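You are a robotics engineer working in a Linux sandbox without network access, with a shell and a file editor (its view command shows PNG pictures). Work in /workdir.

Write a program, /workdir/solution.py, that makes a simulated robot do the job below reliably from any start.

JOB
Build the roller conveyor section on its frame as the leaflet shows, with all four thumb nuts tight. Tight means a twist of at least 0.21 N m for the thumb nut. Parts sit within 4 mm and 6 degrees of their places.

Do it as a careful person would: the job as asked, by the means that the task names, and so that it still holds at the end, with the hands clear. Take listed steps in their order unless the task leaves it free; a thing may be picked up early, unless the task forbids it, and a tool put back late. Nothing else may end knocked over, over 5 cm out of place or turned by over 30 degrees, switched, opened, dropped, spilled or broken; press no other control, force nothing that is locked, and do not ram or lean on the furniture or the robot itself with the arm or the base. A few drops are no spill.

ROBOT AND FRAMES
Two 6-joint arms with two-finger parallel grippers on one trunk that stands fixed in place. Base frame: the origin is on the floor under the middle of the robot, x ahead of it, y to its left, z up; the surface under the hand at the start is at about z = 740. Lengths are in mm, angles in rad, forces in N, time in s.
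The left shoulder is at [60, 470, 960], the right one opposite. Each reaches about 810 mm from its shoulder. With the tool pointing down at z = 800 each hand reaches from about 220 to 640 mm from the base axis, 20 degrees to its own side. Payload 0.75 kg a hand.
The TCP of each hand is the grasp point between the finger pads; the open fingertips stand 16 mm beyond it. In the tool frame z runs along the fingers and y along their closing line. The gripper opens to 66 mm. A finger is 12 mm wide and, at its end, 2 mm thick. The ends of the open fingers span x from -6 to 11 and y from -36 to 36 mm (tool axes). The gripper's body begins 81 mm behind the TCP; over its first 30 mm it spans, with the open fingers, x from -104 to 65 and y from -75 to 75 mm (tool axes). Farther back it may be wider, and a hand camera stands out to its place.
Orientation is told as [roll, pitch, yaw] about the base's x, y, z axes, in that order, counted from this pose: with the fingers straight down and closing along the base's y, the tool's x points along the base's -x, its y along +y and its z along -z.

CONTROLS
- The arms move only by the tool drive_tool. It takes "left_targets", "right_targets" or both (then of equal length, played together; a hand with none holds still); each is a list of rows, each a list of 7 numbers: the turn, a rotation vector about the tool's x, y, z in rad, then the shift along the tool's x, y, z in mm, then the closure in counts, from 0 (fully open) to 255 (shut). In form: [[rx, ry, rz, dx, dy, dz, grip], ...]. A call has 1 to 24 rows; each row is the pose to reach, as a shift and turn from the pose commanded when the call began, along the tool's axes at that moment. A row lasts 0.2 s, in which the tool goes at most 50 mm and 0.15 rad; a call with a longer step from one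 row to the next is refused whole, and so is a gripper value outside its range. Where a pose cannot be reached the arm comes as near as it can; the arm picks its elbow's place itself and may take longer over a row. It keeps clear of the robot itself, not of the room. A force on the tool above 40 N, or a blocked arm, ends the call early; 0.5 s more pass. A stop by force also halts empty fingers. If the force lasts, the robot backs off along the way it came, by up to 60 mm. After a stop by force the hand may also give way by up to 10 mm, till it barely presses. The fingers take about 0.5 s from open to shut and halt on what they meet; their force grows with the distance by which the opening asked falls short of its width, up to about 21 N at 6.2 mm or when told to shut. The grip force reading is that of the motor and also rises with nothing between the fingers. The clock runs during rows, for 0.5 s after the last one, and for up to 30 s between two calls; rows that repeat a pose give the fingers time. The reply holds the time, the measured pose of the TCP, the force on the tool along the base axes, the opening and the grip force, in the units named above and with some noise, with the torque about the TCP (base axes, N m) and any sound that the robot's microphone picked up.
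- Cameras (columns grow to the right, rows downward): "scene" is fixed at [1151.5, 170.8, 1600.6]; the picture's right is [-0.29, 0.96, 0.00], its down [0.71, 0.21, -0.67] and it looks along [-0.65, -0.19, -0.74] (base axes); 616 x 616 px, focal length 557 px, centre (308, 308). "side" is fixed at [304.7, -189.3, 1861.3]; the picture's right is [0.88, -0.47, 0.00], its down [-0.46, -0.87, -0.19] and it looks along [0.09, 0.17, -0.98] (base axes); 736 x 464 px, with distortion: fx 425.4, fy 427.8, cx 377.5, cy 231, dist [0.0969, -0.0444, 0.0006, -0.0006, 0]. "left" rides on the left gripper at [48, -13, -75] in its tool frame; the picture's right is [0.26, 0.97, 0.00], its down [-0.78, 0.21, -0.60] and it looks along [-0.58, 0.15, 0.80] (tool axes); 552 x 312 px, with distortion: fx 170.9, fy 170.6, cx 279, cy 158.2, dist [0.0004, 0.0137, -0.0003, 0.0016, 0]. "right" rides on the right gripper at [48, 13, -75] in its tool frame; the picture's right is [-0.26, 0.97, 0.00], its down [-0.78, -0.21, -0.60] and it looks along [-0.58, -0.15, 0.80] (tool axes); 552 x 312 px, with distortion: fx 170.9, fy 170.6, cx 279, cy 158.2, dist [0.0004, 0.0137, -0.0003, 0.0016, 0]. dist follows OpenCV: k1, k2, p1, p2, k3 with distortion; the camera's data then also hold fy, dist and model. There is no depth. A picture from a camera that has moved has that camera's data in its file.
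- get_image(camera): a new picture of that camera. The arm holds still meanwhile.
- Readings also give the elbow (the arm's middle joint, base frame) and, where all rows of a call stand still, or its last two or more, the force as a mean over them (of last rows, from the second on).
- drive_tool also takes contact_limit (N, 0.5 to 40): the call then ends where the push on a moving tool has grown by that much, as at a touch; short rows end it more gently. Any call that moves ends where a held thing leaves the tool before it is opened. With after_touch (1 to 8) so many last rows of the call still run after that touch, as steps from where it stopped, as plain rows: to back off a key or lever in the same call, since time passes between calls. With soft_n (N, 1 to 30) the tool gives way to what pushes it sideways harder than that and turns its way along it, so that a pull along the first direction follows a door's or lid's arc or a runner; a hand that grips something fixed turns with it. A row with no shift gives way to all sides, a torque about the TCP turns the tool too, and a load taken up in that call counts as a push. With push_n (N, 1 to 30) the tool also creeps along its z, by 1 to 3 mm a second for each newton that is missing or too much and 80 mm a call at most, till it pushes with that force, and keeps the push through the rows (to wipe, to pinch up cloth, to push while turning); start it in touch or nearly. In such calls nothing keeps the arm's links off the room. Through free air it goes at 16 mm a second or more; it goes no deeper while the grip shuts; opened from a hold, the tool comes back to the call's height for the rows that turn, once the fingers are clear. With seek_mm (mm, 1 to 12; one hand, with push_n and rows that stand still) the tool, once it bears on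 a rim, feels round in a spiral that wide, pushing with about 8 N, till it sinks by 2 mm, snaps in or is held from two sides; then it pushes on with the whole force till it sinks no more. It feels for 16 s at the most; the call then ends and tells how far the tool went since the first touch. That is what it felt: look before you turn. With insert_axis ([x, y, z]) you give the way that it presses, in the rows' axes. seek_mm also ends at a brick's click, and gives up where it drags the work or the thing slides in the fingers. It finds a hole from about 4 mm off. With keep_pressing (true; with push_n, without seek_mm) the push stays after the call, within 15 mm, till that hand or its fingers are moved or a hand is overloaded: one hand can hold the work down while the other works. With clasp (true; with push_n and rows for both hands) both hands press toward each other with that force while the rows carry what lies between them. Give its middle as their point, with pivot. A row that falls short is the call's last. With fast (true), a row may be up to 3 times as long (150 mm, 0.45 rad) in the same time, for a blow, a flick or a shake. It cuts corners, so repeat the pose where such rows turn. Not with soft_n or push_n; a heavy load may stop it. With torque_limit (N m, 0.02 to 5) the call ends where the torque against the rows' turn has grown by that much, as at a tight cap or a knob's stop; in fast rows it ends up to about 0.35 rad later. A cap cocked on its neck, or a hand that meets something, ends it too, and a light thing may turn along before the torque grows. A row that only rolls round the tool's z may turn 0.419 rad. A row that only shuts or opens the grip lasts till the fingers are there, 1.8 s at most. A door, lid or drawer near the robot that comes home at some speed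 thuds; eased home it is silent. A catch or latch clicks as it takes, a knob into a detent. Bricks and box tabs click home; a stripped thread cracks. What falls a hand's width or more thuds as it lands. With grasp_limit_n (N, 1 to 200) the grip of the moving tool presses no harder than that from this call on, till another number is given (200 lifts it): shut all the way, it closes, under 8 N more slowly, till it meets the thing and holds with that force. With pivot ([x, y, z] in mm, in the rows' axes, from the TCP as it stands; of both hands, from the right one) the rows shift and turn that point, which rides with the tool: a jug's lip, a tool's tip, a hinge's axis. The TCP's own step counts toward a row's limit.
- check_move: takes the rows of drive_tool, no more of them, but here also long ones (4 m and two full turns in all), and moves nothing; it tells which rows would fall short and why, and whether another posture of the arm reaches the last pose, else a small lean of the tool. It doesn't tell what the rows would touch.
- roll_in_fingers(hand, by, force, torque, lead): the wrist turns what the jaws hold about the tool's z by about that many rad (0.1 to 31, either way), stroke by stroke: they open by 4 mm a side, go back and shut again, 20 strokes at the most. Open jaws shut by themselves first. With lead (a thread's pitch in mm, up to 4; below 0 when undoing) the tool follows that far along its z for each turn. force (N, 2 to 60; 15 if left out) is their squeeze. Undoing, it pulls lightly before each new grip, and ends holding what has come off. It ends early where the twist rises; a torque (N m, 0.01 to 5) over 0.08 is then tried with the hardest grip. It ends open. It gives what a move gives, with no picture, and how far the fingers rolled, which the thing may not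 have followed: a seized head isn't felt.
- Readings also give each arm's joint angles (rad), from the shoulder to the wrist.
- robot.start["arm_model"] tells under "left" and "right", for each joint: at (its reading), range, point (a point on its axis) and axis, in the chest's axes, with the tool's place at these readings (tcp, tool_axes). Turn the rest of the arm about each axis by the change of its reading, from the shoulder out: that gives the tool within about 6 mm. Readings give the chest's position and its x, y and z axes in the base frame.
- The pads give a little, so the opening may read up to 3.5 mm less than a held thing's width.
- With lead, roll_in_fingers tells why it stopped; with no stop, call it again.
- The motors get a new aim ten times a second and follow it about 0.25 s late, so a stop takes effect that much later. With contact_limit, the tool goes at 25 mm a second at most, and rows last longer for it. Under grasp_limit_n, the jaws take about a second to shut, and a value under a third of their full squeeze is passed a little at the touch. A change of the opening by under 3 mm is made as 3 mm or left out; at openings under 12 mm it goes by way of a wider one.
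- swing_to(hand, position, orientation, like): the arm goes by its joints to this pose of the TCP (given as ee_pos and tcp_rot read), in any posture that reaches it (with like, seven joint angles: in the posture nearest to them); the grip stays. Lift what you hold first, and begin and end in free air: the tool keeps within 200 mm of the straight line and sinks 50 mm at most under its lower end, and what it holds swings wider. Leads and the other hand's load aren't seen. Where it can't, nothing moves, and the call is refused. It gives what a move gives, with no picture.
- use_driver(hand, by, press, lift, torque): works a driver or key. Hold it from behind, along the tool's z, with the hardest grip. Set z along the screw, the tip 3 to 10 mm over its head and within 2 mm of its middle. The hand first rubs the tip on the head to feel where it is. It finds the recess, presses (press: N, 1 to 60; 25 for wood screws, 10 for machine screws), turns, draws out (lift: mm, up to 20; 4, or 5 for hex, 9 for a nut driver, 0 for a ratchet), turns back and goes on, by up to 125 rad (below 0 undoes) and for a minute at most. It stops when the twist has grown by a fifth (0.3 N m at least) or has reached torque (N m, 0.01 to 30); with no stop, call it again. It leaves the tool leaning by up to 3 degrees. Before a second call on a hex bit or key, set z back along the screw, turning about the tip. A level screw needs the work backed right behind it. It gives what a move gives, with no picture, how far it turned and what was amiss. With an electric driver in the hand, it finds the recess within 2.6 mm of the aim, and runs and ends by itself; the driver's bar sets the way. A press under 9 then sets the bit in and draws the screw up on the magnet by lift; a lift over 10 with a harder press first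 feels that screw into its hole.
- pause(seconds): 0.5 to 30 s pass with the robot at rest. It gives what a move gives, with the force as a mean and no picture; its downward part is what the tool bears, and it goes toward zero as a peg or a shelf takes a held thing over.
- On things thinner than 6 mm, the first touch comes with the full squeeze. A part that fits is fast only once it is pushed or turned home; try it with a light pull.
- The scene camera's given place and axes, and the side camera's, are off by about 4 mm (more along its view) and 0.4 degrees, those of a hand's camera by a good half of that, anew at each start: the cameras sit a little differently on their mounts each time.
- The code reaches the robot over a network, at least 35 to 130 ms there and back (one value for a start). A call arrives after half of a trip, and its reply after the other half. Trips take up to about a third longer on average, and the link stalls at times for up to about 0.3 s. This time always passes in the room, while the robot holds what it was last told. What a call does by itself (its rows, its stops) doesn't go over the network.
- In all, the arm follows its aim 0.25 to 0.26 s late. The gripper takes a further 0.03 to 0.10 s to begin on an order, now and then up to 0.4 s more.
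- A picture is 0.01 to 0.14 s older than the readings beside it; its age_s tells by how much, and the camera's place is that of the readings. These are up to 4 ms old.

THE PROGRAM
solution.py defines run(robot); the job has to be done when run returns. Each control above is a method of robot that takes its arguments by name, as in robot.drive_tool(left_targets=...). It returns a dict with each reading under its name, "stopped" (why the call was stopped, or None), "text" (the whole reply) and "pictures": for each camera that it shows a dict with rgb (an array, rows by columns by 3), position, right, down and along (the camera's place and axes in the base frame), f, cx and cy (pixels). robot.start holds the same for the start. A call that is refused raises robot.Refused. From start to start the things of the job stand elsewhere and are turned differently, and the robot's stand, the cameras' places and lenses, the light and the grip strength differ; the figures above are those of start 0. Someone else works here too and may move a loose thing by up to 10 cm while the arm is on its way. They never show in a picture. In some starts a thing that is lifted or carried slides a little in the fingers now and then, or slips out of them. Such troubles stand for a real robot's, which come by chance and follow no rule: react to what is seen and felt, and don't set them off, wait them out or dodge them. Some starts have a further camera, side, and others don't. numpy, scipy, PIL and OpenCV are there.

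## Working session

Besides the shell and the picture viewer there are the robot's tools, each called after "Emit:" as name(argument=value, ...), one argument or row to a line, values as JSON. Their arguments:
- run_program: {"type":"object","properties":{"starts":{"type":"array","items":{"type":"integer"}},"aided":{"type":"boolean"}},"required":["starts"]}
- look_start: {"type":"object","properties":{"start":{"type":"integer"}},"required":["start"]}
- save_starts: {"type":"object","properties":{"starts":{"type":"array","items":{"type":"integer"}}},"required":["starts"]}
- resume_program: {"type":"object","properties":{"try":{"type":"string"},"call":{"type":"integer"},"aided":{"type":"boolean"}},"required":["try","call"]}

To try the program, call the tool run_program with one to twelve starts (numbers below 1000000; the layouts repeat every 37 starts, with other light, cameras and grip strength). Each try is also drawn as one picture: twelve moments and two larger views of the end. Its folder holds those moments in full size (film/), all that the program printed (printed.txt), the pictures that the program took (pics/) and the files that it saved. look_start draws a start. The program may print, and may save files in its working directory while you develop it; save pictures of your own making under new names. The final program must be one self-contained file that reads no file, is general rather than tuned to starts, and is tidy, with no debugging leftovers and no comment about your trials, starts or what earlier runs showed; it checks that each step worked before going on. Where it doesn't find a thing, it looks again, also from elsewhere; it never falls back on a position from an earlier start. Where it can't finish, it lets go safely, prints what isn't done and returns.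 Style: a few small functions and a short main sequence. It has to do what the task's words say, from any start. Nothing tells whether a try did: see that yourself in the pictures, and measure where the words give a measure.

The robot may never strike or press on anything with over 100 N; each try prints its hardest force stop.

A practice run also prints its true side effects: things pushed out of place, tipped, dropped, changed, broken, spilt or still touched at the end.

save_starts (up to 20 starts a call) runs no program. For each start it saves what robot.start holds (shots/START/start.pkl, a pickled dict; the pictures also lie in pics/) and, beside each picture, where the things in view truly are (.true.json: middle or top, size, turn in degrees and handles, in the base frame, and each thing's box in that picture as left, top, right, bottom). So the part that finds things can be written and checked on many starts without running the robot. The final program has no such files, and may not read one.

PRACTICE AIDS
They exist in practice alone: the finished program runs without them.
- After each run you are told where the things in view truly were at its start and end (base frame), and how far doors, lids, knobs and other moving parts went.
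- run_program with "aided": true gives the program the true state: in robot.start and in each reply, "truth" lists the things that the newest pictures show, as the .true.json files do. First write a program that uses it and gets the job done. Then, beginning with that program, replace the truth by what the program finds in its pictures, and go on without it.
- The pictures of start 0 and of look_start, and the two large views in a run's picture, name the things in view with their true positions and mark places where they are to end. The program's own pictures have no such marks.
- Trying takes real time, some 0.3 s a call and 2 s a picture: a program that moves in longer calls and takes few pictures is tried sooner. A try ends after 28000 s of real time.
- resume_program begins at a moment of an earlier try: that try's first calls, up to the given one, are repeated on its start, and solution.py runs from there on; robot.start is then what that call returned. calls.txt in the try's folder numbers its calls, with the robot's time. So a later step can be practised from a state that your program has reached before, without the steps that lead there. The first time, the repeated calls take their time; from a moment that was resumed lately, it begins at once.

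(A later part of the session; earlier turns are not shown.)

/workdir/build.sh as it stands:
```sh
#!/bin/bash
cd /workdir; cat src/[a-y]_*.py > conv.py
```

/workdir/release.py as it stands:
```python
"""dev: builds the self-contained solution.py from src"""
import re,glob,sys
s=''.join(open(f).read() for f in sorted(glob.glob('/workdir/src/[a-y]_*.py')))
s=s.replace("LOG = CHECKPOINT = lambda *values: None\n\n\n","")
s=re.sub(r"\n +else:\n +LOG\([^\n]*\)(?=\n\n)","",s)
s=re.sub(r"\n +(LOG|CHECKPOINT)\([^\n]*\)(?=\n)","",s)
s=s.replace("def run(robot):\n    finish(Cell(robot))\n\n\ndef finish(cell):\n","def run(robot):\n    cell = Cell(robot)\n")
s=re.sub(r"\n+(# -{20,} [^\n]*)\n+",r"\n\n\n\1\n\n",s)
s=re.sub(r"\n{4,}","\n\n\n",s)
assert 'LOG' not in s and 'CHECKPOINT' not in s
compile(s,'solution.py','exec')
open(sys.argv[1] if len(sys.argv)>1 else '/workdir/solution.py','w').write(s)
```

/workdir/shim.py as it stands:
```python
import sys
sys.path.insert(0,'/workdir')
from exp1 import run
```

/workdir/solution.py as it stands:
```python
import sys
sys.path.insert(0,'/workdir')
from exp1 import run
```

```bash
cd /workdir && ./build.sh && sed -i "s|^RESUME=.*|RESUME=['061_start105/s314.pkl']; STOP=False|; s|^ONE=.*|ONE=True|" exp1.py && cp shim.py solution.py && grep -n -A12 '^31[0-9] \|^32[0-9] ' runs/061_start105/log.txt | head -50; python3 release.py /workdir/rel_c.py; cat rel_c.py | sed -n 1,520p
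```

```text
63:314 seated brake roller 0.87 [ 0.   0.1  0.1  0.2 -0.6 -0.1] [385.6  89.6]
64:314 FIT brake roller [  0. -15.] left 1.0 0.00 [3.5 0.  6. ]
65:317 sight brake roller 0.85 [ 0.  -0.   0.6 -0.8  0.3 -0.3]
66:320 still brake roller 1.00 [-0.  -0.  -0.1  1.2  0.3  0.2]
67-330 slip? (0.51 37) (0.52 38) [ 0.  -1.4 -0.1  0.  -0.2 -0.5] [ 0.   1.5  0.5 -0.6  0.2 -5. ]
68-330 held False (0.31 13) [ 0.  -1.4 -0.2  0.1  0.5 -0.9] [0.8 0.5 0.1 0.6 0.1 0.6]
69-332 line [-0.1 -0.2 30.8] 1.27
70-333 lower 15.00 [-0.5  0.8 14.6]
71-334 lower 5.00 [-0.3  0.5  5.9]
72-335 lower -5.00 [-0.2  0.4  4. ]
73-336 seek [-2.   1.3  3.1]
74-348 slip? (0.59 44) (0.51 39) [-0.  -2.8 -0.  -1.3 -0.1 -0.3] [ 0.  -6.2  0.   0.7  0.1 -1. ]
75-348 held False (0.74 31) [ 0.  -3.6 -0.3 -1.  -0.   0.8] [0.8 0.3 0.1 0.5 0.1 0.4]
76-353 line [ 0.1  0.5 30.8] 1.22
77-354 lower 15.00 [-1.3  0.3 13.8]
78-355 lower 5.00 [-0.1 -0.   7.6]
"""Builds the roller conveyor section that the leaflet shows.

The hand cameras find the frame and the parts by their edges and colours, and the sightings of the frame also
calibrate both arms. The frame is slid nearer where the arms cannot reach its seats, and slid back at the end. Rollers,
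end stop, guide bars and thumb nuts are fitted in the leaflet's order, and each is looked at in its seat afterwards.
After any setback the hands are freed, everything is looked for anew, and the work goes on from there.
"""
import collections
import itertools

import cv2
import numpy as np
from scipy.spatial.transform import Rotation

TABLE = 740.0
DOWN = np.diag([-1.0, 1.0, -1.0, 1.0])      # fingers straight down, closing along y


class Trouble(Exception):
    """A step did not go as planned."""


# ---------------------------------------------------------------- poses

def at(x=0.0, y=0.0, z=0.0):
    pose = np.eye(4)
    pose[:3, 3] = x, y, z
    return pose


def turn(axis, angle):
    i, j = (axis + 1) % 3, (axis + 2) % 3
    pose = np.eye(4)
    pose[i, i] = pose[j, j] = np.cos(angle)
    pose[j, i] = np.sin(angle)
    pose[i, j] = -pose[j, i]
    return pose


def flat(x, y, yaw, z=TABLE):
    return at(x, y, z) @ turn(2, yaw)


def yaw_of(pose):
    return np.arctan2(pose[1, 0], pose[0, 0])


def inverse(pose):
    result = np.eye(4)
    result[:3, :3] = pose[:3, :3].T
    result[:3, 3] = -pose[:3, :3].T @ pose[:3, 3]
    return result


def apply(pose, points):
    return np.asarray(points) @ pose[:3, :3].T + pose[:3, 3]


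def from_step(step):
    """The pose of a step, given as a rotation vector and a shift."""
    pose = at(*step[3:])
    pose[:3, :3] = cv2.Rodrigues(np.array(step[:3], float))[0]
    return pose


def step_between(first, second):
    pose = inverse(first) @ second
    return np.r_[Rotation.from_matrix(pose[:3, :3]).as_rotvec(), pose[:3, 3]]


def twists_in(pose, twists):
    """Small motions given in the base frame, as steps of that pose."""
    rotation, origin = pose[:3, :3], pose[:3, 3]
    return np.c_[twists[:, :3] @ rotation, (twists[:, 3:] + np.cross(twists[:, :3], origin)) @ rotation]


def twists_of(pose):
    """The six small motions about and along the axes of a pose, in the base frame."""
    return twists_in(inverse(pose), np.eye(6))


def wrapped(angle, period=2 * np.pi):
    return (angle + period / 2) % period - period / 2


def grid(*axes):
    return np.array(list(itertools.product(*axes)), float)


# ---------------------------------------------------------------- arms

LINKS = [(0, 0, 0), (0, 0, 0), (59.55, 0, 300), (0, 0, 300), (0, 0, 0), (0, 0, 0)]
JOINT_AXES = [2, 1, 1, 2, 1, 2]
HAND_LENGTH = 199.7
JOINT_LOW = np.array([-2.9, -1.7, 0.42, -2.9, 0.2, -3.0])
JOINT_HIGH = np.array([2.9, 1.205, 3.0, 2.9, 2.15, 3.0])
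JOINT_STRIDE = np.array([0.07, 0.07, 0.07, 0.11, 0.11, 0.13])
# Spread of an arm's unknown errors: joint zeros, sag, camera mount, shoulder mount.
ERROR_SPREAD = np.repeat([0.02, 0.05, 0.01, 0.004, 2.5, 0.005, 5.0], 3)
SAGGING = [1, 2, 4]
OPEN = 66.0
TRAVEL = 915.0


class Arm:
    """One arm. Poses are true ones: its calibrated errors and joint friction are allowed for."""

    def __init__(self, robot, name):
        self.robot, self.name = robot, name
        self.side = 1 if name == 'left' else -1
        self.shoulder = at(60, 470 * self.side, 960)
        self.signs = np.array([-self.side, 1, 1, -self.side, 1, -self.side])
        self.errors = np.zeros(len(ERROR_SPREAD))
        self.way = np.zeros(6)
        self.extra_lag = np.zeros((2, 6))
        self.opening = OPEN
        self.held = self.grip = None      # the part in the hand, and its pose in the tool's axes
        self.parked = False
        self.astray = 0.0                 # after a stop: the share of a miss that is put down to the commanded pose
        self.read(robot.start)
        self.commanded = self.chain(self.joints)[-1]
        self.mount = inverse(self.commanded) @ camera_pose(robot.start['pictures'][name])
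        self.gains = colour_gains(robot.start['pictures'][name])

    def chain(self, joints):
        """Ideal poses of the six joints and of the tool."""
        poses = [self.shoulder]
        for link, axis, angle in zip(LINKS, JOINT_AXES, joints * self.signs):
            poses.append(poses[-1] @ at(*link) @ turn(axis, angle))
        return poses[1:] + [poses[-1] @ at(z=HAND_LENGTH)]

    def joint_twists(self, chain):
        return np.array([sign * np.r_[pose[:3, axis], np.cross(pose[:3, 3], pose[:3, axis])]
                         for pose, axis, sign in zip(chain, JOINT_AXES, self.signs)])

    @staticmethod
    def load(joints):
        """Rough share of the arm's weight that the three pitching joints bear."""
        _, lift, elbow, roll, wrist, _ = joints
        sine, cosine = np.sin(lift + elbow), np.cos(lift + elbow)
        hand = sine * np.cos(wrist) + cosine * np.cos(roll) * np.sin(wrist)
        forearm = 0.975 * sine + 0.175 * hand
        return np.array([0.131 * np.cos(lift) + 0.66 * np.sin(lift) + 0.4 * forearm, forearm,
                         cosine * np.sin(wrist) + sine * np.cos(roll) * np.cos(wrist)])

    def bend(self, joints):
        return self.errors[:6] + (self.errors[6:9] * self.load(joints.T).T) @ np.eye(6)[SAGGING]

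    def base(self):
        return self.shoulder @ from_step(self.errors[15:]) @ inverse(self.shoulder)

    @property
    def pose(self):
        return self.base() @ self.chain(self.joints + self.bend(self.joints))[-1]

    def eye(self, tool):
        return tool @ self.mount @ from_step(self.errors[9:15])

    def camera(self, joints):
        """The camera's pose at these readings, and how it moves with each of the arm's errors."""
        chain = [self.base() @ pose for pose in self.chain(joints + self.bend(joints))]
        camera, turns = self.eye(chain[-1]), self.joint_twists(chain)
        return camera, np.vstack([turns, turns[SAGGING] * self.load(joints)[:, None],
                                  twists_of(camera), twists_of(self.shoulder)])

    def solve_all(self, poses):
        """The joint readings that put the tool at each of some poses, and which of these are in reach."""
        local = inverse(self.base() @ self.shoulder) @ poses
        x, y, z = (local[:, :3, 3] - HAND_LENGTH * local[:, :3, 2]).T
        upper, lower, crook = np.hypot(59.55, 300), 300, np.arctan2(59.55, 300)
        cosine = np.clip((x * x + y * y + z * z - upper ** 2 - lower ** 2) / (2 * upper * lower), -1, 1)
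        swing, fold = np.arctan2(y, x), np.arccos(cosine)
        lift = np.arctan2(np.hypot(x, y), z) - np.arctan2(lower * np.sin(fold), upper + lower * cosine)
        wrist = Rotation.from_euler('zy', -np.c_[swing, lift + fold]).as_matrix() @ local[:, :3, :3]
        joints = self.signs * np.c_[swing, lift - crook, fold + crook, np.arctan2(wrist[:, 1, 2], wrist[:, 0, 2]),
                                    np.arccos(np.clip(wrist[:, 2, 2], -1, 1)), np.arctan2(wrist[:, 2, 1], -wrist[:, 2, 0])]
        joints -= self.bend(joints - self.errors[:6])
        return joints, ((joints > JOINT_LOW) & (joints < JOINT_HIGH)).all(1)

    def solve(self, pose):
        """Joint readings that put the tool at a pose; None if it is out of reach."""
        joints, in_reach = self.solve_all(pose[None])
        return joints[0] if in_reach[0] else None

    def read(self, reply):
        """Takes in a reply. The tool's position is read more finely than the joints, so both count."""
        joints = np.delete(np.array(reply[self.name + '_joint angles'], float), 2)
        chain = self.chain(joints)
        told = at(*reply[self.name + '_ee_pos'])
        told[:3, :3] = Rotation.from_euler('xyz', reply[self.name + '_tcp_rot']).as_matrix()
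        weight = np.repeat([0.5, 0.01], 3)
        slope = twists_in(chain[-1], self.joint_twists(chain)) * weight
        miss = step_between(chain[-1], told @ DOWN) * weight
        self.joints = joints + np.linalg.solve(slope @ slope.T + np.eye(6), slope @ miss)
        self.width = reply[self.name + '_gripper_width']
        self.burden = -reply[self.name + '_wrist_force'][2]
        self.twist = -chain[-1][:3, 2] @ reply[self.name + '_moment']

    def lag(self, joints):
        """How far each joint comes to rest from its aim when it has last moved in self.way; if 0, midway between."""
        shoulder = self.load(joints)[0]
        rising, falling = self.extra_lag + np.array([[-3.4, -4.5 + 10 * shoulder, -3.5, -4.2, -4.8, -5.3],
                                                     [3.4, 13 + 40 * shoulder, 14, 3.8, 4.6, 5.3]]) / 1000
        return (rising + falling) / 2 + self.way * (rising - falling) / 2

    def aims(self, path, start=None):
        """The poses to command so that the joints follow a path from where they are, or from a start."""
        aims, last, self.way = [], self.joints if start is None else start, np.zeros(6)
        for joints in path:
            moves = abs(joints - last) > 5e-4
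            self.way = np.where(moves, np.sign(joints - last), self.way)
            last = np.where(moves, joints, last)
            aims.append(self.chain(joints - self.lag(joints))[-1])
        return aims

    def rows(self, aims):
        closure = float(np.clip(255 * (1 - self.opening / OPEN), 0, 255))
        return {self.name + '_targets': [[*map(float, step_between(self.commanded, aim)), closure] for aim in aims]}

    def arrive(self, reply, aim):
        self.read(reply)
        self.commanded = aim
        if reply['stopped']:
            self.lose_aim()

    def drive(self, aims, **options):
        """One call of the drive. Tells why it was stopped, if it was."""
        reply = self.robot.drive_tool(**self.rows(aims), **options)
        self.arrive(reply, aims[-1])
        return reply['stopped']

    def play(self, aims):
        """Commands the poses, in rows short enough to be taken."""
        steps = []
        for first, second in zip([self.commanded] + aims, aims):
            step = step_between(first, second)
            count = int(max(np.linalg.norm(step[:3]) / 0.14, np.linalg.norm(step[3:]) / 48)) + 1
            steps += [first @ from_step(step * (k + 1) / count) for k in range(count)]
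        for first in range(0, len(steps), 24):
            stopped = self.drive(steps[first:first + 24])
            if stopped:
                raise Trouble(f'the {self.name} arm was stopped: {stopped}')

    def lose_aim(self):
        self.commanded, self.astray = self.chain(self.joints)[-1], 0.7

    def eased(self, path):
        """A joint path with points put in wherever a joint would have to hurry."""
        points = []
        for first, second in zip([self.joints] + path, path):
            count = int(max(abs(second - first) / JOINT_STRIDE)) + 1
            points += [first + (second - first) * (k + 1) / count for k in range(count)]
        return points

    def follow(self, path, learn=True):
        """Moves along a joint path; in free air the miss at its end tells the friction."""
        aims = self.aims(self.eased(path))
        self.play(aims + aims[-1:])
        if learn and self.astray:
            miss = step_between(self.chain(path[-1])[-1], self.chain(self.joints)[-1])
            self.commanded = self.commanded @ from_step(self.astray * miss)
            self.astray *= 0.6
        elif learn:
            miss = np.clip(self.joints - path[-1], -0.01, 0.01)
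            self.extra_lag[(self.way < 0).astype(int), range(6)] += 0.25 * miss * abs(self.way)
            self.extra_lag = np.clip(self.extra_lag, -0.02, 0.02)

    def reach(self, pose):
        joints = self.solve(pose)
        if joints is None:
            raise Trouble(f'the {self.name} arm cannot reach {pose[:3, 3].round()}')
        return joints

    def line(self, pose, stride=20.0):
        """The joint path that takes the wrist straight to where it belongs for a pose."""
        wrist, end = self.pose @ at(z=-HAND_LENGTH), self.reach(pose)
        step = step_between(wrist, pose @ at(z=-HAND_LENGTH))
        count = int(max(np.linalg.norm(step[3:]), 250 * np.linalg.norm(step[:3])) / stride) + 1
        path = [self.solve(wrist @ from_step(step * k / count) @ at(z=HAND_LENGTH)) for k in range(1, count)]
        return [joints for joints in path if joints is not None] + [end]

    def move(self, pose, stride=20.0, learn=True):
        self.follow(self.line(pose, stride), learn)

    def settle(self, pose, within=0.6):
        """Corrects till the tool is at the pose, asking less each time.

        A turn counts by what it does 100 mm away, and height counts by a third.
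        """
        for tolerance in within * np.array([1, 1, 1, 1.1, 1.3, 1.5, 1.8, 2.2, 2.7]):
            tilt, miss = step_between(self.pose, pose)[:3], (pose - self.pose)[:3, 3] * [1, 1, 1 / 3]
            if max(100 * np.linalg.norm(tilt), np.linalg.norm(miss)) < tolerance:
                break
            self.follow([self.reach(pose)])

    def set_fingers(self, opening):
        self.opening = opening
        self.play(self.aims([self.joints]) * 3)

    def relax(self):
        """Takes the pressure off whatever the hand bears on."""
        self.follow([self.joints], learn=False)

    def seek(self):
        """Presses down and feels round for a way in."""
        self.drive([self.commanded] * 2, push_n=8, seek_mm=4, insert_axis=(-self.pose[2, :3]).tolist())
        self.lose_aim()

    @property
    def wrist(self):
        """How far the hand is rolled about its z."""
        return self.signs[5] * self.joints[5]

    def roll(self, angle, **options):
        """Rolls the hand about its z. Tells why it was stopped, if it was."""
        count = int(abs(angle) / 0.4) + 1
        return self.drive([self.commanded @ turn(2, angle * (k + 1) / count) for k in range(count)], **options)

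    def raised(self, pose, height):
        """The pose at another height, drawn towards the shoulder as far as is needed to reach it with ease."""
        pose = at(z=height - pose[2, 3]) @ pose
        inward = np.r_[(self.shoulder - pose)[:2, 3], 0]
        for share in np.arange(0, 0.5, 0.005):
            joints = self.solve(at(*share * inward) @ pose)
            if joints is not None and joints[2] > 0.7:
                return at(*share * inward) @ pose
        return pose

    def rise(self):
        if self.pose[2, 3] < TRAVEL - 15:
            self.move(self.raised(self.pose, TRAVEL))
        if self.astray:
            self.swing(np.clip(self.joints, JOINT_LOW, JOINT_HIGH))

    def travel(self, pose):
        """Goes to a pose by way of the height at which nothing stands."""
        self.rise()
        over = self.raised(pose, max(TRAVEL, pose[2, 3]))
        self.follow(self.line(over) if self.held else [self.reach(over)])
        if pose[2, 3] < TRAVEL:
            self.move(pose)
        self.parked = False

    def swing(self, joints):
        """Lets the robot find its own way to a posture, which also fixes the commanded pose anew."""
        aim = self.chain(joints)[-1]
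        orientation = Rotation.from_matrix((aim @ DOWN)[:3, :3]).as_euler('xyz')
        self.read(self.robot.swing_to(hand=self.name, position=aim[:3, 3].tolist(), orientation=orientation.tolist(),
                                      like=np.insert(joints, 2, 0).tolist()))
        self.commanded, self.astray = aim, 0.0

    def park(self):
        """Swings the hand out of the way."""
        self.rise()
        self.swing(self.reach(at(300, 480 * self.side, 1030) @ DOWN))
        self.parked = True


# ---------------------------------------------------------------- pictures and edge fitting

TABLE_BLUE = np.array([0.44, 1.0, 1.47])      # the table top's red, green and blue, relative to its green
Fit = collections.namedtuple('Fit', 'pose information share count')


def camera_pose(picture):
    left, _, right = np.linalg.svd(np.array([picture['right'], picture['down'], picture['along']]).T)
    pose = at(*picture['position'])
    pose[:3, :3] = left @ right
    return pose


def sample(image, pixels):
    pixels = pixels.astype(np.float32)
    return cv2.remap(image, pixels[..., 0], pixels[..., 1], cv2.INTER_LINEAR, borderMode=cv2.BORDER_REPLICATE)


def colour_gains(picture):
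    """The factors that take a camera's colour cast off greys. The dark table top shows that cast more strongly than they do."""
    pixels = picture['rgb'].reshape(-1, 3) + 0.5
    table = pixels[is_table(*pixels.T)]
    cast = np.median(table / table[:, 1:2], 0) / TABLE_BLUE if len(table) else np.ones(3)
    return (cast ** -0.7).astype(np.float32)


class View:
    """A picture with its camera; `usable` leaves out the border and the hand's own fingers."""

    def __init__(self, picture, pose, gains):
        self.pose = pose
        self.rgb = np.minimum(picture['rgb'] * gains, 255 * gains.min())
        self.light = 255 * (picture['rgb'].astype(np.float32) / 255) ** 1.8
        self.focal = np.array([picture['f'], picture.get('fy', picture['f'])])
        self.centre = np.array([picture['cx'], picture['cy']]) - 0.5
        self.lens = picture.get('dist', np.zeros(5))
        self.usable = np.pad(np.ones(np.subtract(self.rgb.shape[:2], 8), np.float32), 4)

    def pixels(self, points):
        """Where points, given in the camera's axes, show in the picture."""
        k1, k2, p1, p2, k3 = self.lens
        depth = np.maximum(points[..., 2], 1e-3)
        x, y = points[..., 0] / depth, points[..., 1] / depth
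        r2 = np.minimum(x * x + y * y, 5)
        gain = 1 + r2 * (k1 + r2 * (k2 + r2 * k3))
        return np.stack([x * gain + 2 * p1 * x * y + p2 * (r2 + 2 * x * x),
                         y * gain + p1 * (r2 + 2 * y * y) + 2 * p2 * x * y], -1) * self.focal + self.centre

    def project(self, points):
        return self.pixels(apply(inverse(self.pose), points))

    def sees(self, pixels):
        return sample(self.usable, pixels.reshape(1, -1, 2) if pixels.ndim < 3 else pixels).reshape(pixels.shape[:-1]) > 0.99

    def outline(self, pose, edges):
        """Pixels and normals of the edge points of a thing at a pose in the camera's axes, and which are in view."""
        points = apply(pose, edges[:, :3])
        pixels = self.pixels(points)
        along = self.pixels(points + 0.5 * edges[:, 3:] @ pose[:3, :3].T) - pixels
        length = np.linalg.norm(along, axis=1) + 1e-9
        seen = self.sees(pixels) & (length * points[:, 2] > 0.12 * self.focal[0])
        return pixels, along[:, ::-1] * [-1, 1] / length[:, None], seen

    def nearest_edges(self, pixels, normals, reach):
        """Offset along each normal to the likeliest edge, and that edge's contrast."""
        offsets = np.arange(-reach - 1, reach + 1.01, 0.5)
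        line = pixels[:, None] + offsets[None, :, None] * normals[:, None]
        along = (normals[:, ::-1] * [1, -1])[:, None]
        profile = sum(sample(self.light, line + k * along) for k in (-0.8, 0, 0.8)) / 3
        slope = np.linalg.norm(profile[:, 2:] - profile[:, :-2], axis=2)
        inner, offsets = slope[:, 1:-1], offsets[2:-2]
        peaks = (inner >= slope[:, :-2]) & (inner > slope[:, 2:]) & (inner > 0.35 * slope.max(1, keepdims=True))
        score = np.minimum(inner, 40) * peaks * np.exp(-0.5 * (offsets / (0.6 * reach)) ** 2)
        best = score.argmax(1)
        before, peak, after = (slope[range(len(best)), best + k] for k in range(3))
        shift = 0.25 * (before - after) / np.minimum(before - 2 * peak + after, -1e-6)
        return offsets[best] + shift, peak * (score.max(1) > 0)

    def coloured(self, colour):
        return colour(*np.moveaxis(self.rgb, 2, 0)).astype(np.float32)

    def best_match(self, poses, edges, blur, marks=()):
        """Of many poses in the camera's axes, the one at which a thing's edges and coloured marks suit the picture."""
        image = cv2.GaussianBlur(self.light, (0, 0), 0.7 * blur)
        gx, gy = cv2.Sobel(image, -1, 1, 0) / 8, cv2.Sobel(image, -1, 0, 1) / 8
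        field = np.dstack([(gx * gx - gy * gy).sum(2), (2 * gx * gy).sum(2)])
        field *= (self.usable / ((gx * gx + gy * gy).sum(2) + 150))[..., None]
        field, scores = cv2.GaussianBlur(field, (0, 0), blur), []
        edges = edges[::len(edges) // 150 + 1]
        marks = [(spots, cv2.GaussianBlur(self.coloured(colour), (0, 0), 1) * self.usable)
                 for spots, colour in marks if len(spots)]
        for batch in np.array_split(poses, len(poses) // 2000 + 1):
            turns = batch[:, :3, :3].transpose(0, 2, 1)
            points = edges[:, :3] @ turns + batch[:, None, :3, 3]
            pixels = self.pixels(points)
            dx, dy = np.moveaxis(self.pixels(points + edges[:, 3:] @ turns) - pixels, -1, 0)
            doubled = np.stack([dy * dy - dx * dx, -2 * dx * dy], -1) / (dx * dx + dy * dy + 1e-9)[..., None]
            scores.append((sample(field, pixels) * doubled).sum(2).mean(1) + 0.5 * sum(
                sample(chart, self.pixels(spots @ turns + batch[:, None, :3, 3])).mean(1) for spots, chart in marks))
        return poses[np.concatenate(scores).argmax()]

    def fit(self, pose, edges_at, spread, reaches=(5, 4, 3, 2.5, 2, 2)):
        """Fits a thing's pose in the camera's axes to the edges in the picture.

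        edges_at(pose) gives the thing's unhidden edge points, spread how far each of its six motions may
        go (or an information matrix). Returns the pose, its information matrix, and the share and number
        of edge points that match.
        """
        start, prior = pose, spread if np.ndim(spread) == 2 else np.diag(np.array(spread, float) ** -2)
        nudges = [from_step(step) for step in np.diag(np.repeat([1e-4, 1e-2], 3))]
        for reach in reaches:
            edges = edges_at(pose)
            pixels, normals, seen = self.outline(pose, edges) if len(edges) else ([], [], [])
            if sum(seen) < 10:
                return Fit(start, prior, 0.0, 0)
            points, pixels, normals = edges[seen, :3], pixels[seen], normals[seen]
            offsets, contrast = self.nearest_edges(pixels, normals, reach)
            slopes = np.array([((self.pixels(apply(pose @ nudge, points)) - pixels) * normals).sum(1)
                               for nudge in nudges]).T / np.repeat([1e-4, 1e-2], 3)
            trust, step, gone = 4 * np.clip(contrast / 25, 0, 1) * (contrast > 7), np.zeros(6), step_between(start, pose)
            for _ in range(6):
                weights = trust / (1 + ((offsets - slopes @ step) * 5 / reach) ** 2) ** 2
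                information = slopes.T @ (weights[:, None] * slopes) + prior
                step = np.linalg.solve(information, slopes.T @ (weights * offsets) - prior @ gone)
            pose = pose @ from_step(step)
        matches = (abs(offsets - slopes @ step) < 0.8) & (contrast > 7)
        return Fit(pose, information, matches.mean(), int(matches.sum()))


# ---------------------------------------------------------------- the things and their shapes

# The frame's own axes: x across it and away from the robot, y towards slot 1, z up from the table.
RAIL_TOP, RAIL_END, RAIL_INSIDE, RAIL_OUTSIDE = 48.0, 170.0, 72.0, 105.0
SLOTS = 135.0 - 50 * np.arange(6)
STUD_X, STUD_Y, STUD_TOP = 89.0, 110.0, 74.0
CHANNEL = -152.0
CROSS_MEMBERS = [(138, 166), (-4, 24), (-166, -138)]


def segment(start, end, count):
    """Edge points along a line, each with the edge's direction."""
    start, span = np.array(start, float), np.subtract(end, start, dtype=float)
    shares = (np.arange(count)[:, None] + 0.5) / count
    return np.c_[start + shares * span, np.tile(span / np.linalg.norm(span), (count, 1))]


def circle(centre, axis, radius, count):
    angles = np.arange(count) * 2 * np.pi / count
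    u, v = np.eye(3)[(axis + 1) % 3], np.eye(3)[(axis + 2) % 3]
    cosine, sine = np.cos(angles)[:, None], np.sin(angles)[:, None]
    return np.c_[centre + radius * (cosine * u + sine * v), cosine * v - sine * u]


def flanks(start, end, radius, eye, count):
    """The two lines that bound a cylinder as seen from the eye."""
    line = segment(start, end, count)
    axis, to_eye = line[0, 3:], eye - np.array(start)
    to_eye = to_eye - axis * (to_eye @ axis)
    distance = max(np.linalg.norm(to_eye), radius + 1)
    lean, to_eye = radius / distance, to_eye / distance
    return np.vstack([line + np.r_[radius * (lean * to_eye + k * np.sqrt(1 - lean ** 2) * np.cross(axis, to_eye)), 0, 0, 0]
                      for k in (-1, 1)])
```

Emit:
resume_program(
  try="061_start105",
  call=314,
)

```text
start 105: the program ran to its end; ended at 607 s after 33 calls; force stops 0; side effects: none; picture: runs/070_start105/film.png
truly, at the start (base frame, mm): steel roller middle [343.0, 395.0, 761.0], turned 0.0 degrees; steel roller middle [451.0, 395.0, 761.0], turned 180.0 degrees; steel roller middle [499.0, 395.0, 761.0], turned 0.0 degrees; brake roller middle [395.0, 395.0, 761.0], turned 0.0 degrees; steel roller middle [603.0, 395.0, 761.0], turned 0.0 degrees; brake roller middle [551.0, 395.0, 761.0], turned 0.0 degrees; end stop middle [520.0, -265.0, 789.0], turned -90.0 degrees; guide bar middle [418.0, -136.0, 748.0], turned 177.0 degrees; guide bar middle [420.0, -201.0, 748.0], turned -3.0 degrees; thumb nut middle [310.0, 153.0, 748.0], turned 135.0 degrees; thumb nut middle [638.0, 63.0, 748.0], turned -89.0 degrees; thumb nut middle [359.0, -7.0, 748.0], turned -49.0 degrees; thumb nut middle [292.0, -79.0, 748.0], turned 164.0 degrees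; conveyor frame middle [500.0, 100.0, 777.0], turned -90.0 degrees
truly, at the end (base frame, mm): steel roller middle [383.0, 220.0, 780.0], turned 90.0 degrees; steel roller middle [382.0, 121.0, 780.0], turned -90.0 degrees; steel roller middle [382.0, 21.0, 780.0], turned 90.0 degrees; brake roller middle [380.0, 71.0, 780.0], turned 90.0 degrees; steel roller middle [383.0, 171.0, 780.0], turned 90.0 degrees; brake roller middle [380.0, -29.0, 780.0], turned 90.0 degrees; end stop middle [520.0, -265.0, 789.0], turned -90.0 degrees; guide bar middle [418.0, -136.0, 748.0], turned 177.0 degrees; guide bar middle [420.0, -201.0, 748.0], turned -3.0 degrees; thumb nut middle [434.0, 536.0, 748.0], turned -166.0 degrees; thumb nut middle [638.0, 63.0, 748.0], turned -89.0 degrees; thumb nut middle [426.0, -422.0, 748.0], turned -63.0 degrees; thumb nut middle [409.0, -333.0, 748.0], turned 119.0 degrees; conveyor frame middle [381.0, 86.0, 777.0], turned -90.0 degrees
calls 347 cpu 1
```

```bash
cd /workdir && cat runs/070_start105/log.txt; sed -i "s|^RESUME=.*|RESUME=None; STOP=False|; s|^ONE=.*|ONE=False|" exp1.py; head -3 exp1.py; sed -n 520,1000p rel_c.py
```

```text
314 FIT brake roller [  0. -15.] left 1.0 0.00 [3.5 0.  6. ]
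317 sight brake roller 0.81 [-0.  -0.   0.4 -0.5  0.6 -0.4]
323 still brake roller 0.98 [-0.  -0.  -0.1  0.6 -0.   0.3]
333 held (0.49 35) (0.95 40) [ 0.   0.5  0.4  1.1  0.6 -0.2]
333 held (0.42 31) (0.76 32) [-0.  -1.6  0.3 -1.4  0.3 -1. ]
333 firm brake roller 75 63
337 line [-0.2  0.2 30.5] 1.32
338 lower 15.00 [-0.7  1.1 13.7]
339 lower 5.00 [0.  0.4 4.7]
340 lower -5.00 [ 0.7  0.  -1.6]
347 seated brake roller 0.95 [ 0.  -0.3 -0.8  0.1 -1.  -0.2] [385.8  89.6]
from hooks import *
RESUME=None; STOP=False
ONE=False
                      for k in (-1, 1)])


def box(xs, ys, zs):
    return np.sort(np.array([xs, ys, zs], float)).T


class Thing:
    """A rigid thing: its pose, the boxes that fill it, and the edges that it shows."""
    boxes = np.zeros((0, 2, 3))

    def __init__(self, pose):
        self.pose = pose

    @property
    def place(self):
        return self.pose[:3, 3]

    def hides(self, points, eye, inset=0.15):
        """Which points, in the thing's own axes, it hides from the eye."""
        sight = (eye - points)[:, None] + 1e-9
        first = (self.boxes[:, 0] + inset - points[:, None]) / sight
        second = (self.boxes[:, 1] - inset - points[:, None]) / sight
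        enter, leave = np.minimum(first, second).max(2), np.maximum(first, second).min(2)
        return ((enter < leave) & (leave > 0) & (enter < 1)).any(1)

    def distance(self, points):
        """How far points in the base frame are from the thing."""
        local = apply(inverse(self.pose), points)[:, None]
        beyond = np.maximum(self.boxes[:, 0] - local, local - self.boxes[:, 1])
        return (np.linalg.norm(np.maximum(beyond, 0), axis=2) + np.minimum(beyond.max(2), 0)).min(1)

    def rim(self):
        """Points all round the thing, halfway up."""
        (x0, y0, z0), (x1, y1, z1) = self.boxes[0]
        xs, ys, zs = np.linspace(x0, x1, 30), np.linspace(y0, y1, 10), [(z0 + z1) / 2]
        return apply(self.pose, np.vstack([grid(xs, [y0, y1], zs), grid([x0, x1], ys, zs)]))

    def edges_in(self, view, others):
        """The function that gives the edges left in sight when the thing has a pose in the camera's axes."""
        def edges_at(pose):
            edges = self.edges(inverse(pose)[:3, 3])
            for other in others:
                if other is not self and len(edges):
                    to_other = inverse(other.pose) @ view.pose
                    edges = edges[~other.hides(apply(to_other @ pose, edges[:, :3]), to_other[:3, 3], -1)]
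            return edges
        return edges_at


def frame_shape():
    edges, boxes = [], []
    top, wall, under = RAIL_TOP, 84.2, 34.7
    lands = np.r_[RAIL_END, np.c_[SLOTS + 6.4, SLOTS - 6.4].ravel(), -RAIL_END]
    for s in (-1, 1):
        inside, outside = s * RAIL_INSIDE, s * RAIL_OUTSIDE
        edges += [segment([outside, -RAIL_END, z], [outside, RAIL_END, z], n) for z, n in ((top, 60), (under, 40))]
        edges += [segment([inside, a, 4], [inside, b, 4], 11) for a, b in ((-130, -10), (30, 130))]
        edges += [segment([inside + s, y, top], [s * wall - s, y, top], 3) for y in lands[1:-1]]
        edges += [segment([s * wall, y - 4, top], [s * wall, y + 4, top], 2) for y in SLOTS]
        for a, b in zip(lands[::2], lands[1::2]):
            edges.append(segment([inside, a - 2, top], [inside, max(b, -136) + 2, top], 7 if b > CHANNEL else 2))
            boxes.append(box([inside, s * wall + s], [a, b], [4, top]))
        boxes += [box([inside, s * wall], [-RAIL_END, RAIL_END], [4, 36]),
                  box([s * wall, outside], [-RAIL_END, RAIL_END], [under, top])]
        for k in (-1, 1):
            y = k * RAIL_END
            edges += [segment([inside + s, y, top], [outside - s, y, top], 10),
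                      segment([inside, y, 8], [inside, y, top - 2], 8),
                      segment([outside, y, under + 1], [outside, y, top - 1], 3)]
            boxes += [box([s * 63, inside], [CHANNEL + k * 5.8, CHANNEL + k * 8.8], [7, top]),
                      box(s * STUD_X + np.array([-2.8, 2.8]), k * STUD_Y + np.array([-2.8, 2.8]), [top, STUD_TOP])]
    for a, b in CROSS_MEMBERS:
        edges += [segment([-62, y, 6.9], [62, y, 6.9], 24) for y in (a, b)]
        boxes.append(box([-RAIL_INSIDE, RAIL_INSIDE], [a, b], [4, 6.9]))
    return np.vstack(edges), np.array(boxes)


class Frame(Thing):
    straight_edges, boxes = frame_shape()

    def edges(self, eye):
        studs = [flanks([x, y, RAIL_TOP + 3], [x, y, STUD_TOP - 3], 3.9, eye, 8)
                 for x, y in grid([-STUD_X, STUD_X], [-STUD_Y, STUD_Y])]
        edges = np.vstack([self.straight_edges] + studs)
        return edges[~self.hides(edges[:, :3], eye)]

    @staticmethod
    def marks(_):
        rails = grid([-95, 95], np.linspace(-160, 160, 17), [RAIL_TOP])
        members = grid(np.linspace(-40, 40, 5), np.mean(CROSS_MEMBERS, 1), [7])
        windows = grid([-30, 0, 30], [-100, -70, -40, 55, 80, 105], [0])
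        return [(rails, is_steel), (members, is_steel), (windows, is_table)]


class Fixture(Thing):
    """Something that the hands only have to keep away from."""

    def __init__(self, pose, size):
        super().__init__(pose)
        self.boxes = np.array([[-np.array(size) / 2, np.array(size) / 2]])


class Leaflet(Thing):
    """The card that leans back on its easel. Its origin is the middle of its lower edge, and x points behind it."""
    half_width, slope = 210.0, 0.58
    boxes = np.array([box([0.58 * z, 193], [-210, 210], [z, z + 26.5]) for z in np.arange(0, 265, 26.5)])

    def front(self, height):
        """The least x that it reaches at a height."""
        return apply(self.pose, grid([self.slope * (height - TABLE)], [-self.half_width, self.half_width], [0]))[:, 0].min()


def box_edges(size, gap):
    """The twelve edges of a box, left off within `gap` of its corners."""
    edges = []
    for axis, (a, b) in itertools.product(range(3), grid([-0.5, 0.5], [-0.5, 0.5])):
        if size[axis] > 2 * gap:
            middle = np.roll([0, a, b], axis) * size
            span = np.eye(3)[axis] * (size[axis] / 2 - gap)
            edges.append(segment(middle - span, middle + span, int(np.sqrt(size[axis]) * 2)))
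    return np.vstack(edges)


def contrast(first, second):
    return (first - second) / (first + second + 20)


def is_table(r, g, b):
    return contrast(b, r) > 0.25


def is_steel(r, g, b):
    return (abs(contrast(r, b)) < 0.2) & (abs(contrast(r, g)) < 0.1) & (g > 70)


def is_pin(r, g, b):
    return (abs(contrast(r, b)) < 0.25) & (r > 60)


def is_brass(r, g, b):
    """Yellowish; brown in the shade, and nearly white where it mirrors a lamp."""
    return (contrast(r, b) > 0.1) & (r > 85) | (contrast(r, b) > 0.33) | (r > 160)


class Part(Thing):
    """A part to be fitted. It has its origin in its middle, and the fingers close along its y axis."""
    size = None
    rest = None           # height of its middle where it lies ready
    leeway = 0.8          # doubt about its place, in mm, that a good sighting may leave
    pinch = None          # height at which the pads take it, above its middle
    offsets = [(0, 0)]    # how far along it and further up they may take it instead
    steepest = 35         # how far the hand may lean along it, in degrees
    entry = None          # how far above its seat it first meets the frame
    stand = None          # size of the stand that it lies ready on
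    needs_turning = False
    spins = [np.eye(4), turn(2, np.pi)]       # turns that leave it looking the same

    def __init__(self, pose):
        super().__init__(pose)
        self.boxes = np.array([[-self.size / 2, self.size / 2]])
        self.seat = None      # its pose in the frame's axes once it lies there
        self.origin = None    # its pose and seat and the tool's pose when it was last picked up
        self.bound_for = None      # the seat that it is being put into
        self.quality = self.doubt = 0.0

    def spine(self):
        reach = (self.size[0] - self.size[1]) / 2
        return apply(self.pose, grid(np.linspace(-reach, reach, 1 + int(reach / 5)), [0], [0]))

    @classmethod
    def footprint(cls, x, y):
        """Weights for a map of its colour, seen from above: plus on the part, minus beside it and past its ends."""
        (length, width), x, y = cls.size[:2] / 2, abs(x), abs(y)
        inside = (x < length - 3) & (y < cls.core)
        beside = (x < length) & (abs(y - width - 10) < 4)
        beyond = (abs(x - length - 7) < 4) & (y < cls.core)
        return inside / inside.sum() - 0.5 * beside / beside.sum() - 0.25 * beyond / beyond.sum()


class Roller(Part):
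    size = np.array([138.0, 30, 30])
    rest, heights, core = 21.0, [21], 9
    pinch, offsets, entry = -2, [(0, 0), (-12, 0), (-12, 3), (-24, 3)], 23
    stand = (120, 46, 3)
    spins = [spin @ turn(0, roll) for spin in Part.spins for roll in np.radians(np.arange(-30, 31, 3))]

    def edges(self, eye):
        sides = flanks([-62, 0, 0], [62, 0, 0], 15, eye, 20)
        edges = [sides[np.linalg.norm(sides[:, :3] - eye, axis=1) < self.sides_show]]
        for s in (-1, 1):
            rim = circle([s * 66.5, 0, 0], 0, 15, 48)
            pin = np.vstack([flanks([s * 72, 0, 0], [s * 80, 0, 0], 3.1, eye, 5), circle([s * 81, 0, 0], 0, 3.1, 8)])
            if s * eye[0] < 69:
                share = (s * 69 - pin[:, :1]) / (eye[0] - pin[:, :1])
                pin = pin[np.linalg.norm(pin[:, 1:3] + share * (eye[1:] - pin[:, 1:3]), axis=1) > 16]
            edges += [rim[rim[:, 1:3] @ eye[1:] > 9 * np.linalg.norm(eye[1:])], pin]
        return np.vstack(edges)

    def marks(self, eye):
        facing = np.r_[0, eye[1:]] / np.linalg.norm(eye[1:])
        pins = grid([x for x in (-79, -77, -75, 75, 77, 79) if np.sign(x) * eye[0] > 69 - 0.4 * eye @ facing], [0], [0])
        body = [(segment([-55, 0, 0], [55, 0, 0], 23)[:, :3] + 15 * facing, self.colour)]
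        return body + [(pins.reshape(-1, 3) + 3 * facing, is_pin)] * (self.seat is None)

    def distance(self, points):
        local = apply(inverse(self.pose), points)
        beyond = np.c_[abs(local[:, 0]) - 69, np.hypot(local[:, 1], local[:, 2]) - 15]
        return np.linalg.norm(np.maximum(beyond, 0), axis=1) + np.minimum(beyond.max(1), 0)


class SteelRoller(Roller):
    name, count = 'steel roller', 4
    sides_show = 105      # from farther off, its mirror finish blends with the table
    colour = staticmethod(is_steel)


class BrakeRoller(Roller):
    name, count = 'brake roller', 2
    sides_show = np.inf

    @staticmethod
    def colour(r, g, b):
        return (contrast(r, g) > 0.3) & (contrast(g, b) < 0.2)


class EndStop(Part):
    name, count = 'end stop', 1
    size = np.array([141.0, 6, 88])
    rest, heights, core, leeway = 49.0, [35, 60, 86], 2.5, 2.0
    pinch, steepest, entry, stand = 30, 25, 41, (80, 34, 24)
    outline = np.vstack([box_edges(size, 8)] + [segment([x, -2, 44], [x, 2, 44], 3) for x in (-70.5, 70.5)])

    @staticmethod
    def colour(r, g, b):
        return (contrast(r, g) > 0.1) & (contrast(r, b) > 0.3) & (g > 1.25 * b)

    def edges(self, eye):
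        edges = self.outline[self.outline[:, 2] + self.place[2] > TABLE + 19]
        return edges[~self.hides(edges[:, :3], eye)]

    def marks(self, eye):
        return [(grid(np.linspace(-60, 60, 9), [3 * np.sign(eye[1])], [5, 20, 35]), self.colour)]


class Bar(Part):
    name, count = 'guide bar', 2
    size = np.array([300.0, 30, 16])
    rest, heights, core = 8.0, [3, 14], 11
    pinch, offsets, steepest, entry = 4, [(0, 0), (-12, 0), (-24, 0), (-36, 0)], 40, 26
    outline = np.vstack([box_edges(size, 2)] + [circle([x, 0, 8], 2, 5, 16) for x in (-STUD_Y, STUD_Y)])

    @staticmethod
    def colour(r, g, b):
        return (contrast(g, b) > 0.12) & (contrast(r, g) < 0.18) & (g > 60)

    def edges(self, eye):
        return self.outline[~self.hides(self.outline[:, :3], eye)]

    def marks(self, eye):
        return [(grid(np.linspace(-140, 140, 15), [-9, 9], [8]), self.colour)]


class Nut(Part):
    name, count = 'thumb nut', 4
    size = np.array([30.0, 30, 17])
    rest, heights = 8.5, [16]
    pinch, offsets, steepest, entry = 3.5, [(-3.5, 0)], 50, 10
    needs_turning = True
    spins = [turn(2, yaw) for yaw in np.arange(24) * np.pi / 12]

    @staticmethod
    def colour(r, g, b):
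        return (abs(contrast(r, b)) < 0.25) & (g < 145)

    @classmethod
    def footprint(cls, x, y):
        inside, around = abs(np.hypot(x, y) - 11) < 2, abs(np.hypot(x, y) - 22) < 3
        return inside / inside.sum() - 0.75 * around / around.sum()

    def edges(self, eye):
        return np.vstack([circle([0, 0, 7.5], 2, 7, 32), circle([0, 0, 7.5], 2, 4, 16), circle([0, 0, 7], 2, 14.4, 24)])

    def marks(self, eye):
        return [(circle([0, 0, 8], 2, 10.5, 12)[:, :3], self.colour), (circle([0, 0, 7.5], 2, 5.5, 12)[:, :3], is_brass)]

    def distance(self, points):
        local = apply(inverse(self.pose), points)
        beyond = np.c_[abs(local[:, 2]) - 8.5, np.hypot(local[:, 0], local[:, 1]) - 15]
        return np.linalg.norm(np.maximum(beyond, 0), axis=1) + np.minimum(beyond.max(1), 0)


KINDS = [SteelRoller, BrakeRoller, EndStop, Bar, Nut]

# A finger's cross-sections: z, least and greatest x, and its inner and outer face beyond half the opening.
FINGER = np.array([[-70, -32, 20.5, 6, 26], [-64, -30, 22, 6, 25], [-56, -27, 27.5, 5.5, 25], [-48, -24, 28.5, 5, 25],
                   [-38, -20, 21.5, 4, 22.5], [-20, -13, 15.5, 2.8, 16.5], [0, -6, 12, 1.5, 8], [16, -1.3, 8, 0.2, 2]])


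def finger_section(z, opening):
    low, high, inner, outer = (np.interp(z, FINGER[:, 0], column) for column in FINGER.T[1:])
    return grid([low, high], [opening / 2 + inner, opening / 2 + outer], [z])


class Hand(Thing):
    """A hand that holds a part, as far as it hides things from the other hand's camera."""
    boxes = np.array([box([-10, 14], [-27, 27], [-10, 16]), box([-22, 23], [-39, 39], [-40, -10]),
                      box([-32, 29], [-42, 42], [-70, -40]), box([-104, 65], [-75, 75], [-250, -70])])


def hand_points(opening, side):
    """Points on the outside of a hand, in the tool's axes."""
    finger = np.vstack([finger_section(z, opening) for z in (16, 12, 8, 4, 0, -4, -8, -13, -19, -26, -35, -45, -55, -65)])
    finger = np.vstack([finger, (finger[1::4] + finger[3::4]) / 2])
    body = [grid(np.linspace(-33, 22, 6), np.linspace(-75, 75, 21), [-70]),
            grid([-33, 22], [-75, -50, 50, 75], [-90, -110]), grid([37, 48, 60], np.linspace(-25, 0, 5) * side, [-63, -88]),
            grid([-104, -88, -72, -56], np.linspace(-35, 35, 9), [-81]), grid([-104, 50], [-45, 0, 45], [-130, -170])]
    return np.vstack([finger, finger * [1, -1, 1]] + body)


def mask_fingers(view, tool, opening):
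    levels, mask = FINGER[:, 0], np.zeros(view.usable.shape, np.uint8)
    for upper, lower, s in ((a, b, s) for a, b in zip(levels, levels[1:]) for s in (-1, 1)):
        corners = np.vstack([finger_section(z, opening) for z in (upper, lower)]) * [1, s, 1]
        cv2.fillConvexPoly(mask, cv2.convexHull(view.project(apply(tool, corners)).clip(-9999, 9999).astype(np.int32)), 1)
    view.usable *= cv2.dilate(mask, np.ones((9, 9))) == 0


# ---------------------------------------------------------------- finding things

def poses_around(pose, xs, ys, yaws):
    """The pose, shifted along its own x and y and turned about its z in all the given ways."""
    shifts = grid(xs, ys, [0]) @ pose[:3, :3].T
    poses = np.repeat([pose @ turn(2, yaw) for yaw in yaws], len(shifts), axis=0)
    poses[:, :3, 3] += np.tile(shifts, (len(yaws), 1))
    return poses


def steps(reach, stride):
    return stride * np.arange(-round(reach / stride), round(reach / stride) + 1)


def in_sight(view, points, others):
    """Which points none of some things hides."""
    hidden = [other.hides(apply(inverse(other.pose), points), apply(inverse(other.pose), view.pose[:3, 3])) for other in others]
    return ~np.any([np.zeros(len(points), bool)] + hidden, 0)


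def colour_share(view, points, colour, others):
    """Of the points that are in sight, the share that has a colour; and the share that is in sight."""
    if not len(points):
        return 1.0, 0.0
    pixels = view.project(points)
    seen = view.sees(pixels) & in_sight(view, points, others)
    return (colour(*sample(view.rgb, pixels[None])[0].T)[seen].mean() if seen.any() else 1.0), seen.mean()


def candidates(view, kind):
    """Parts of a kind that the picture's colours suggest on the table top, the likeliest first."""
    cell, eye = (2.0 if kind is Nut else 3.0), view.pose[:3, 3]
    xs, ys = np.meshgrid(eye[0] + steps(450, cell), eye[1] + steps(450, cell), indexing='ij')
    coloured, chart, seen = view.coloured(kind.colour), 1, True
    for height in kind.heights:
        pixels = view.project(np.dstack([xs, ys, np.full_like(xs, TABLE + height)]))
        chart, seen = np.minimum(chart, sample(coloured, pixels)), seen & view.sees(pixels)
    chart = np.where(seen, chart, 0.4).astype(np.float32)
    u, v = np.meshgrid(*[steps(kind.size[0] / 2 + 14, cell)] * 2, indexing='ij')
    yaws = [0] if kind is Nut else np.linspace(0, np.pi, int(kind.size[0] / 4.6), endpoint=False)
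    scores = np.array([cv2.filter2D(chart, -1, kind.footprint(u * np.cos(a) + v * np.sin(a), v * np.cos(a) - u * np.sin(a)))
                       for a in yaws])
    best, found = scores.max(0), []
    peaks = np.argwhere((best > 0.6) & (best == cv2.dilate(best, np.ones((7, 7)))))
    for i, j in sorted(peaks, key=lambda peak: -best[tuple(peak)])[:200]:
        part = kind(flat(xs[i, j], ys[i, j], yaws[scores[:, i, j].argmax()], TABLE + kind.rest))
        if all(other.distance(part.place[None])[0] > 8 for other in found):
            found.append(part)
    return found


def refit(view, part, others, search=0, spread=(1e-3, 1e-3, 0.1, 5, 5, 0.5)):
    """Fits a part to the picture within `search` mm of where it is thought to be. Tells how well it shows, 0 to 1."""
    others = [other for other in others if other is not part]
    seen, edges_at = inverse(view.pose) @ part.pose, part.edges_in(view, others)
    if search and len(edges_at(seen)):
        yaws = [0] if isinstance(part, Nut) else steps(search, 1.5) * 1.5 / part.size[0]
        poses = poses_around(seen, steps(search, 1.5), steps(search, 1.5), yaws)
        seen = view.best_match(poses, edges_at(seen), 0.6, part.marks(inverse(seen)[:3, 3]))
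    seen, information, share, _ = view.fit(seen, edges_at, spread, (2.5, 2, 1.5, 1.5))
    part.pose = view.pose @ seen
    part.doubt = np.sqrt(np.diag(np.linalg.inv(information))[3:5].max())
    marks = [colour_share(view, apply(part.pose, points), colour, others) for points, colour in part.marks(inverse(seen)[:3, 3])]
    return share * np.prod([mark[0] for mark in marks]) * (marks[0][1] > 0.25)


def on_table(view, part, frame):
    """Whether the table top shows around both ends of a part, and the part does not reach into the frame."""
    ends = [colour_share(view, apply(part.pose, circle([x, 0, -part.rest], 2, 30, 16)[:, :3]), is_table, [frame, part])
            for x in (-part.size[0] / 2, part.size[0] / 2)]
    return all(share > 0.25 for share, _ in ends) and frame.distance(part.spine()).min() > 8


def parts_in(view, kind, frame):
    """The loose parts of a kind that a picture shows, each with the quality of its sighting."""
    found = [part for part in candidates(view, kind) if on_table(view, part, frame)][:kind.count + 4]
    for part in found:
        part.quality = refit(view, part, [frame], 9) * on_table(view, part, frame) / (1 + (part.doubt / part.leeway) ** 4)
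    return [part for part in found if part.quality > 0.3]


# ---------------------------------------------------------------- what the robot knows of its cell

class Calibration:
    """Finds both arms' errors and the frame's place from all sightings of the frame."""
    FLOOR = np.diag(np.repeat([0.0005, 0.15], 3) ** 2)

    def __init__(self, arms, frame):
        self.arms, self.frame = arms, frame
        self.places = np.array([[*frame.place[:2], yaw_of(frame.pose)]])
        self.spreads = [np.array([60, 60, 0.2])]
        self.first_guess = self.places[0].copy()
        self.sightings = []

    def loosen(self, by):
        """From now on the frame may lie that many mm from where it was."""
        self.places = np.vstack([self.places, [*self.frame.place[:2], yaw_of(self.frame.pose)]])
        self.spreads.append(by * np.array([1, 1, 1 / 200]))

    def add(self, arm, seen, information):
        root = np.linalg.cholesky(np.linalg.inv(2 * np.linalg.inv(information) + self.FLOOR)).T
        self.sightings.append((arm, arm.joints, seen, root, len(self.places) - 1))
        for _ in range(3):
            self.improve()
        self.frame.pose = flat(*self.places[-1])

    def improve(self):
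        size, count = len(ERROR_SPREAD), self.places.size
        links = np.eye(count) - np.eye(count, k=-3)
        prior = np.zeros((2 * size + count,) * 2)
        prior[:-count, :-count] = np.diag(np.tile(1 / ERROR_SPREAD, 2))
        prior[-count:, -count:] = links / np.concatenate(self.spreads)[:, None]
        state = np.r_[self.arms[0].errors, self.arms[1].errors, (self.places - self.first_guess).ravel()]
        slopes, misses = [], []
        for arm, joints, seen, root, epoch in self.sightings:
            frame, (camera, twists) = flat(*self.places[epoch]), arm.camera(joints)
            slope, first = np.zeros((6, len(state))), size * self.arms.index(arm)
            slope[:, first:first + size] = -twists_in(frame, twists).T
            first = 2 * size + 3 * epoch
            slope[3:5, first:first + 2], slope[2, first + 2] = frame[:2, :2].T, 1
            slopes.append(root @ slope)
            misses.append(root @ step_between(camera @ seen, frame))
        slopes, misses, weights = np.array(slopes), np.array(misses), np.ones(len(misses))
        for _ in range(4):
            rows = np.vstack([prior, *(slopes * weights[:, None, None])])
            step = -np.linalg.solve(rows.T @ rows, rows.T @ np.r_[prior @ state, (misses * weights[:, None]).ravel()])
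            weights = (1 + ((misses + slopes @ step) ** 2).sum(1) / 20) ** -0.5
        self.arms[0].errors += step[:size]
        self.arms[1].errors += step[size:2 * size]
        self.places += step[2 * size:].reshape(-1, 3)


# Places from which a hand looks at the frame: ahead, to its own side and up from the frame's middle, and its yaw.
VANTAGES = [(-130, 70, 220, 0), (-60, 180, 220, -1.2), (-20, 90, 190, 0)]


class Cell:
    """The arms, the frame, the parts and the bare places of the table, as the hand cameras have shown them."""
    CHART = grid(np.arange(205, 1000, 10), np.arange(-700, 701, 10), [TABLE])

    def __init__(self, robot):
        self.robot = robot
        self.arms = [Arm(robot, 'left'), Arm(robot, 'right')]
        self.frame = Frame(flat(520, 20, 0))
        self.leaflet = Leaflet(flat(900, 0, 0))
        self.calibration = None
        self.home = None                                                 # where the frame stood at first
        self.cradles, self.stands = [], []
        self.parts = []
        self.fixtures = [Fixture(at(0, 0, 810), (376, 1220, 52))]      # the robot's own plate
        self.bare = np.zeros(len(self.CHART), bool)
        self.ease = 4.0                                                  # how far the gripped rail is raised to slide lightly
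```

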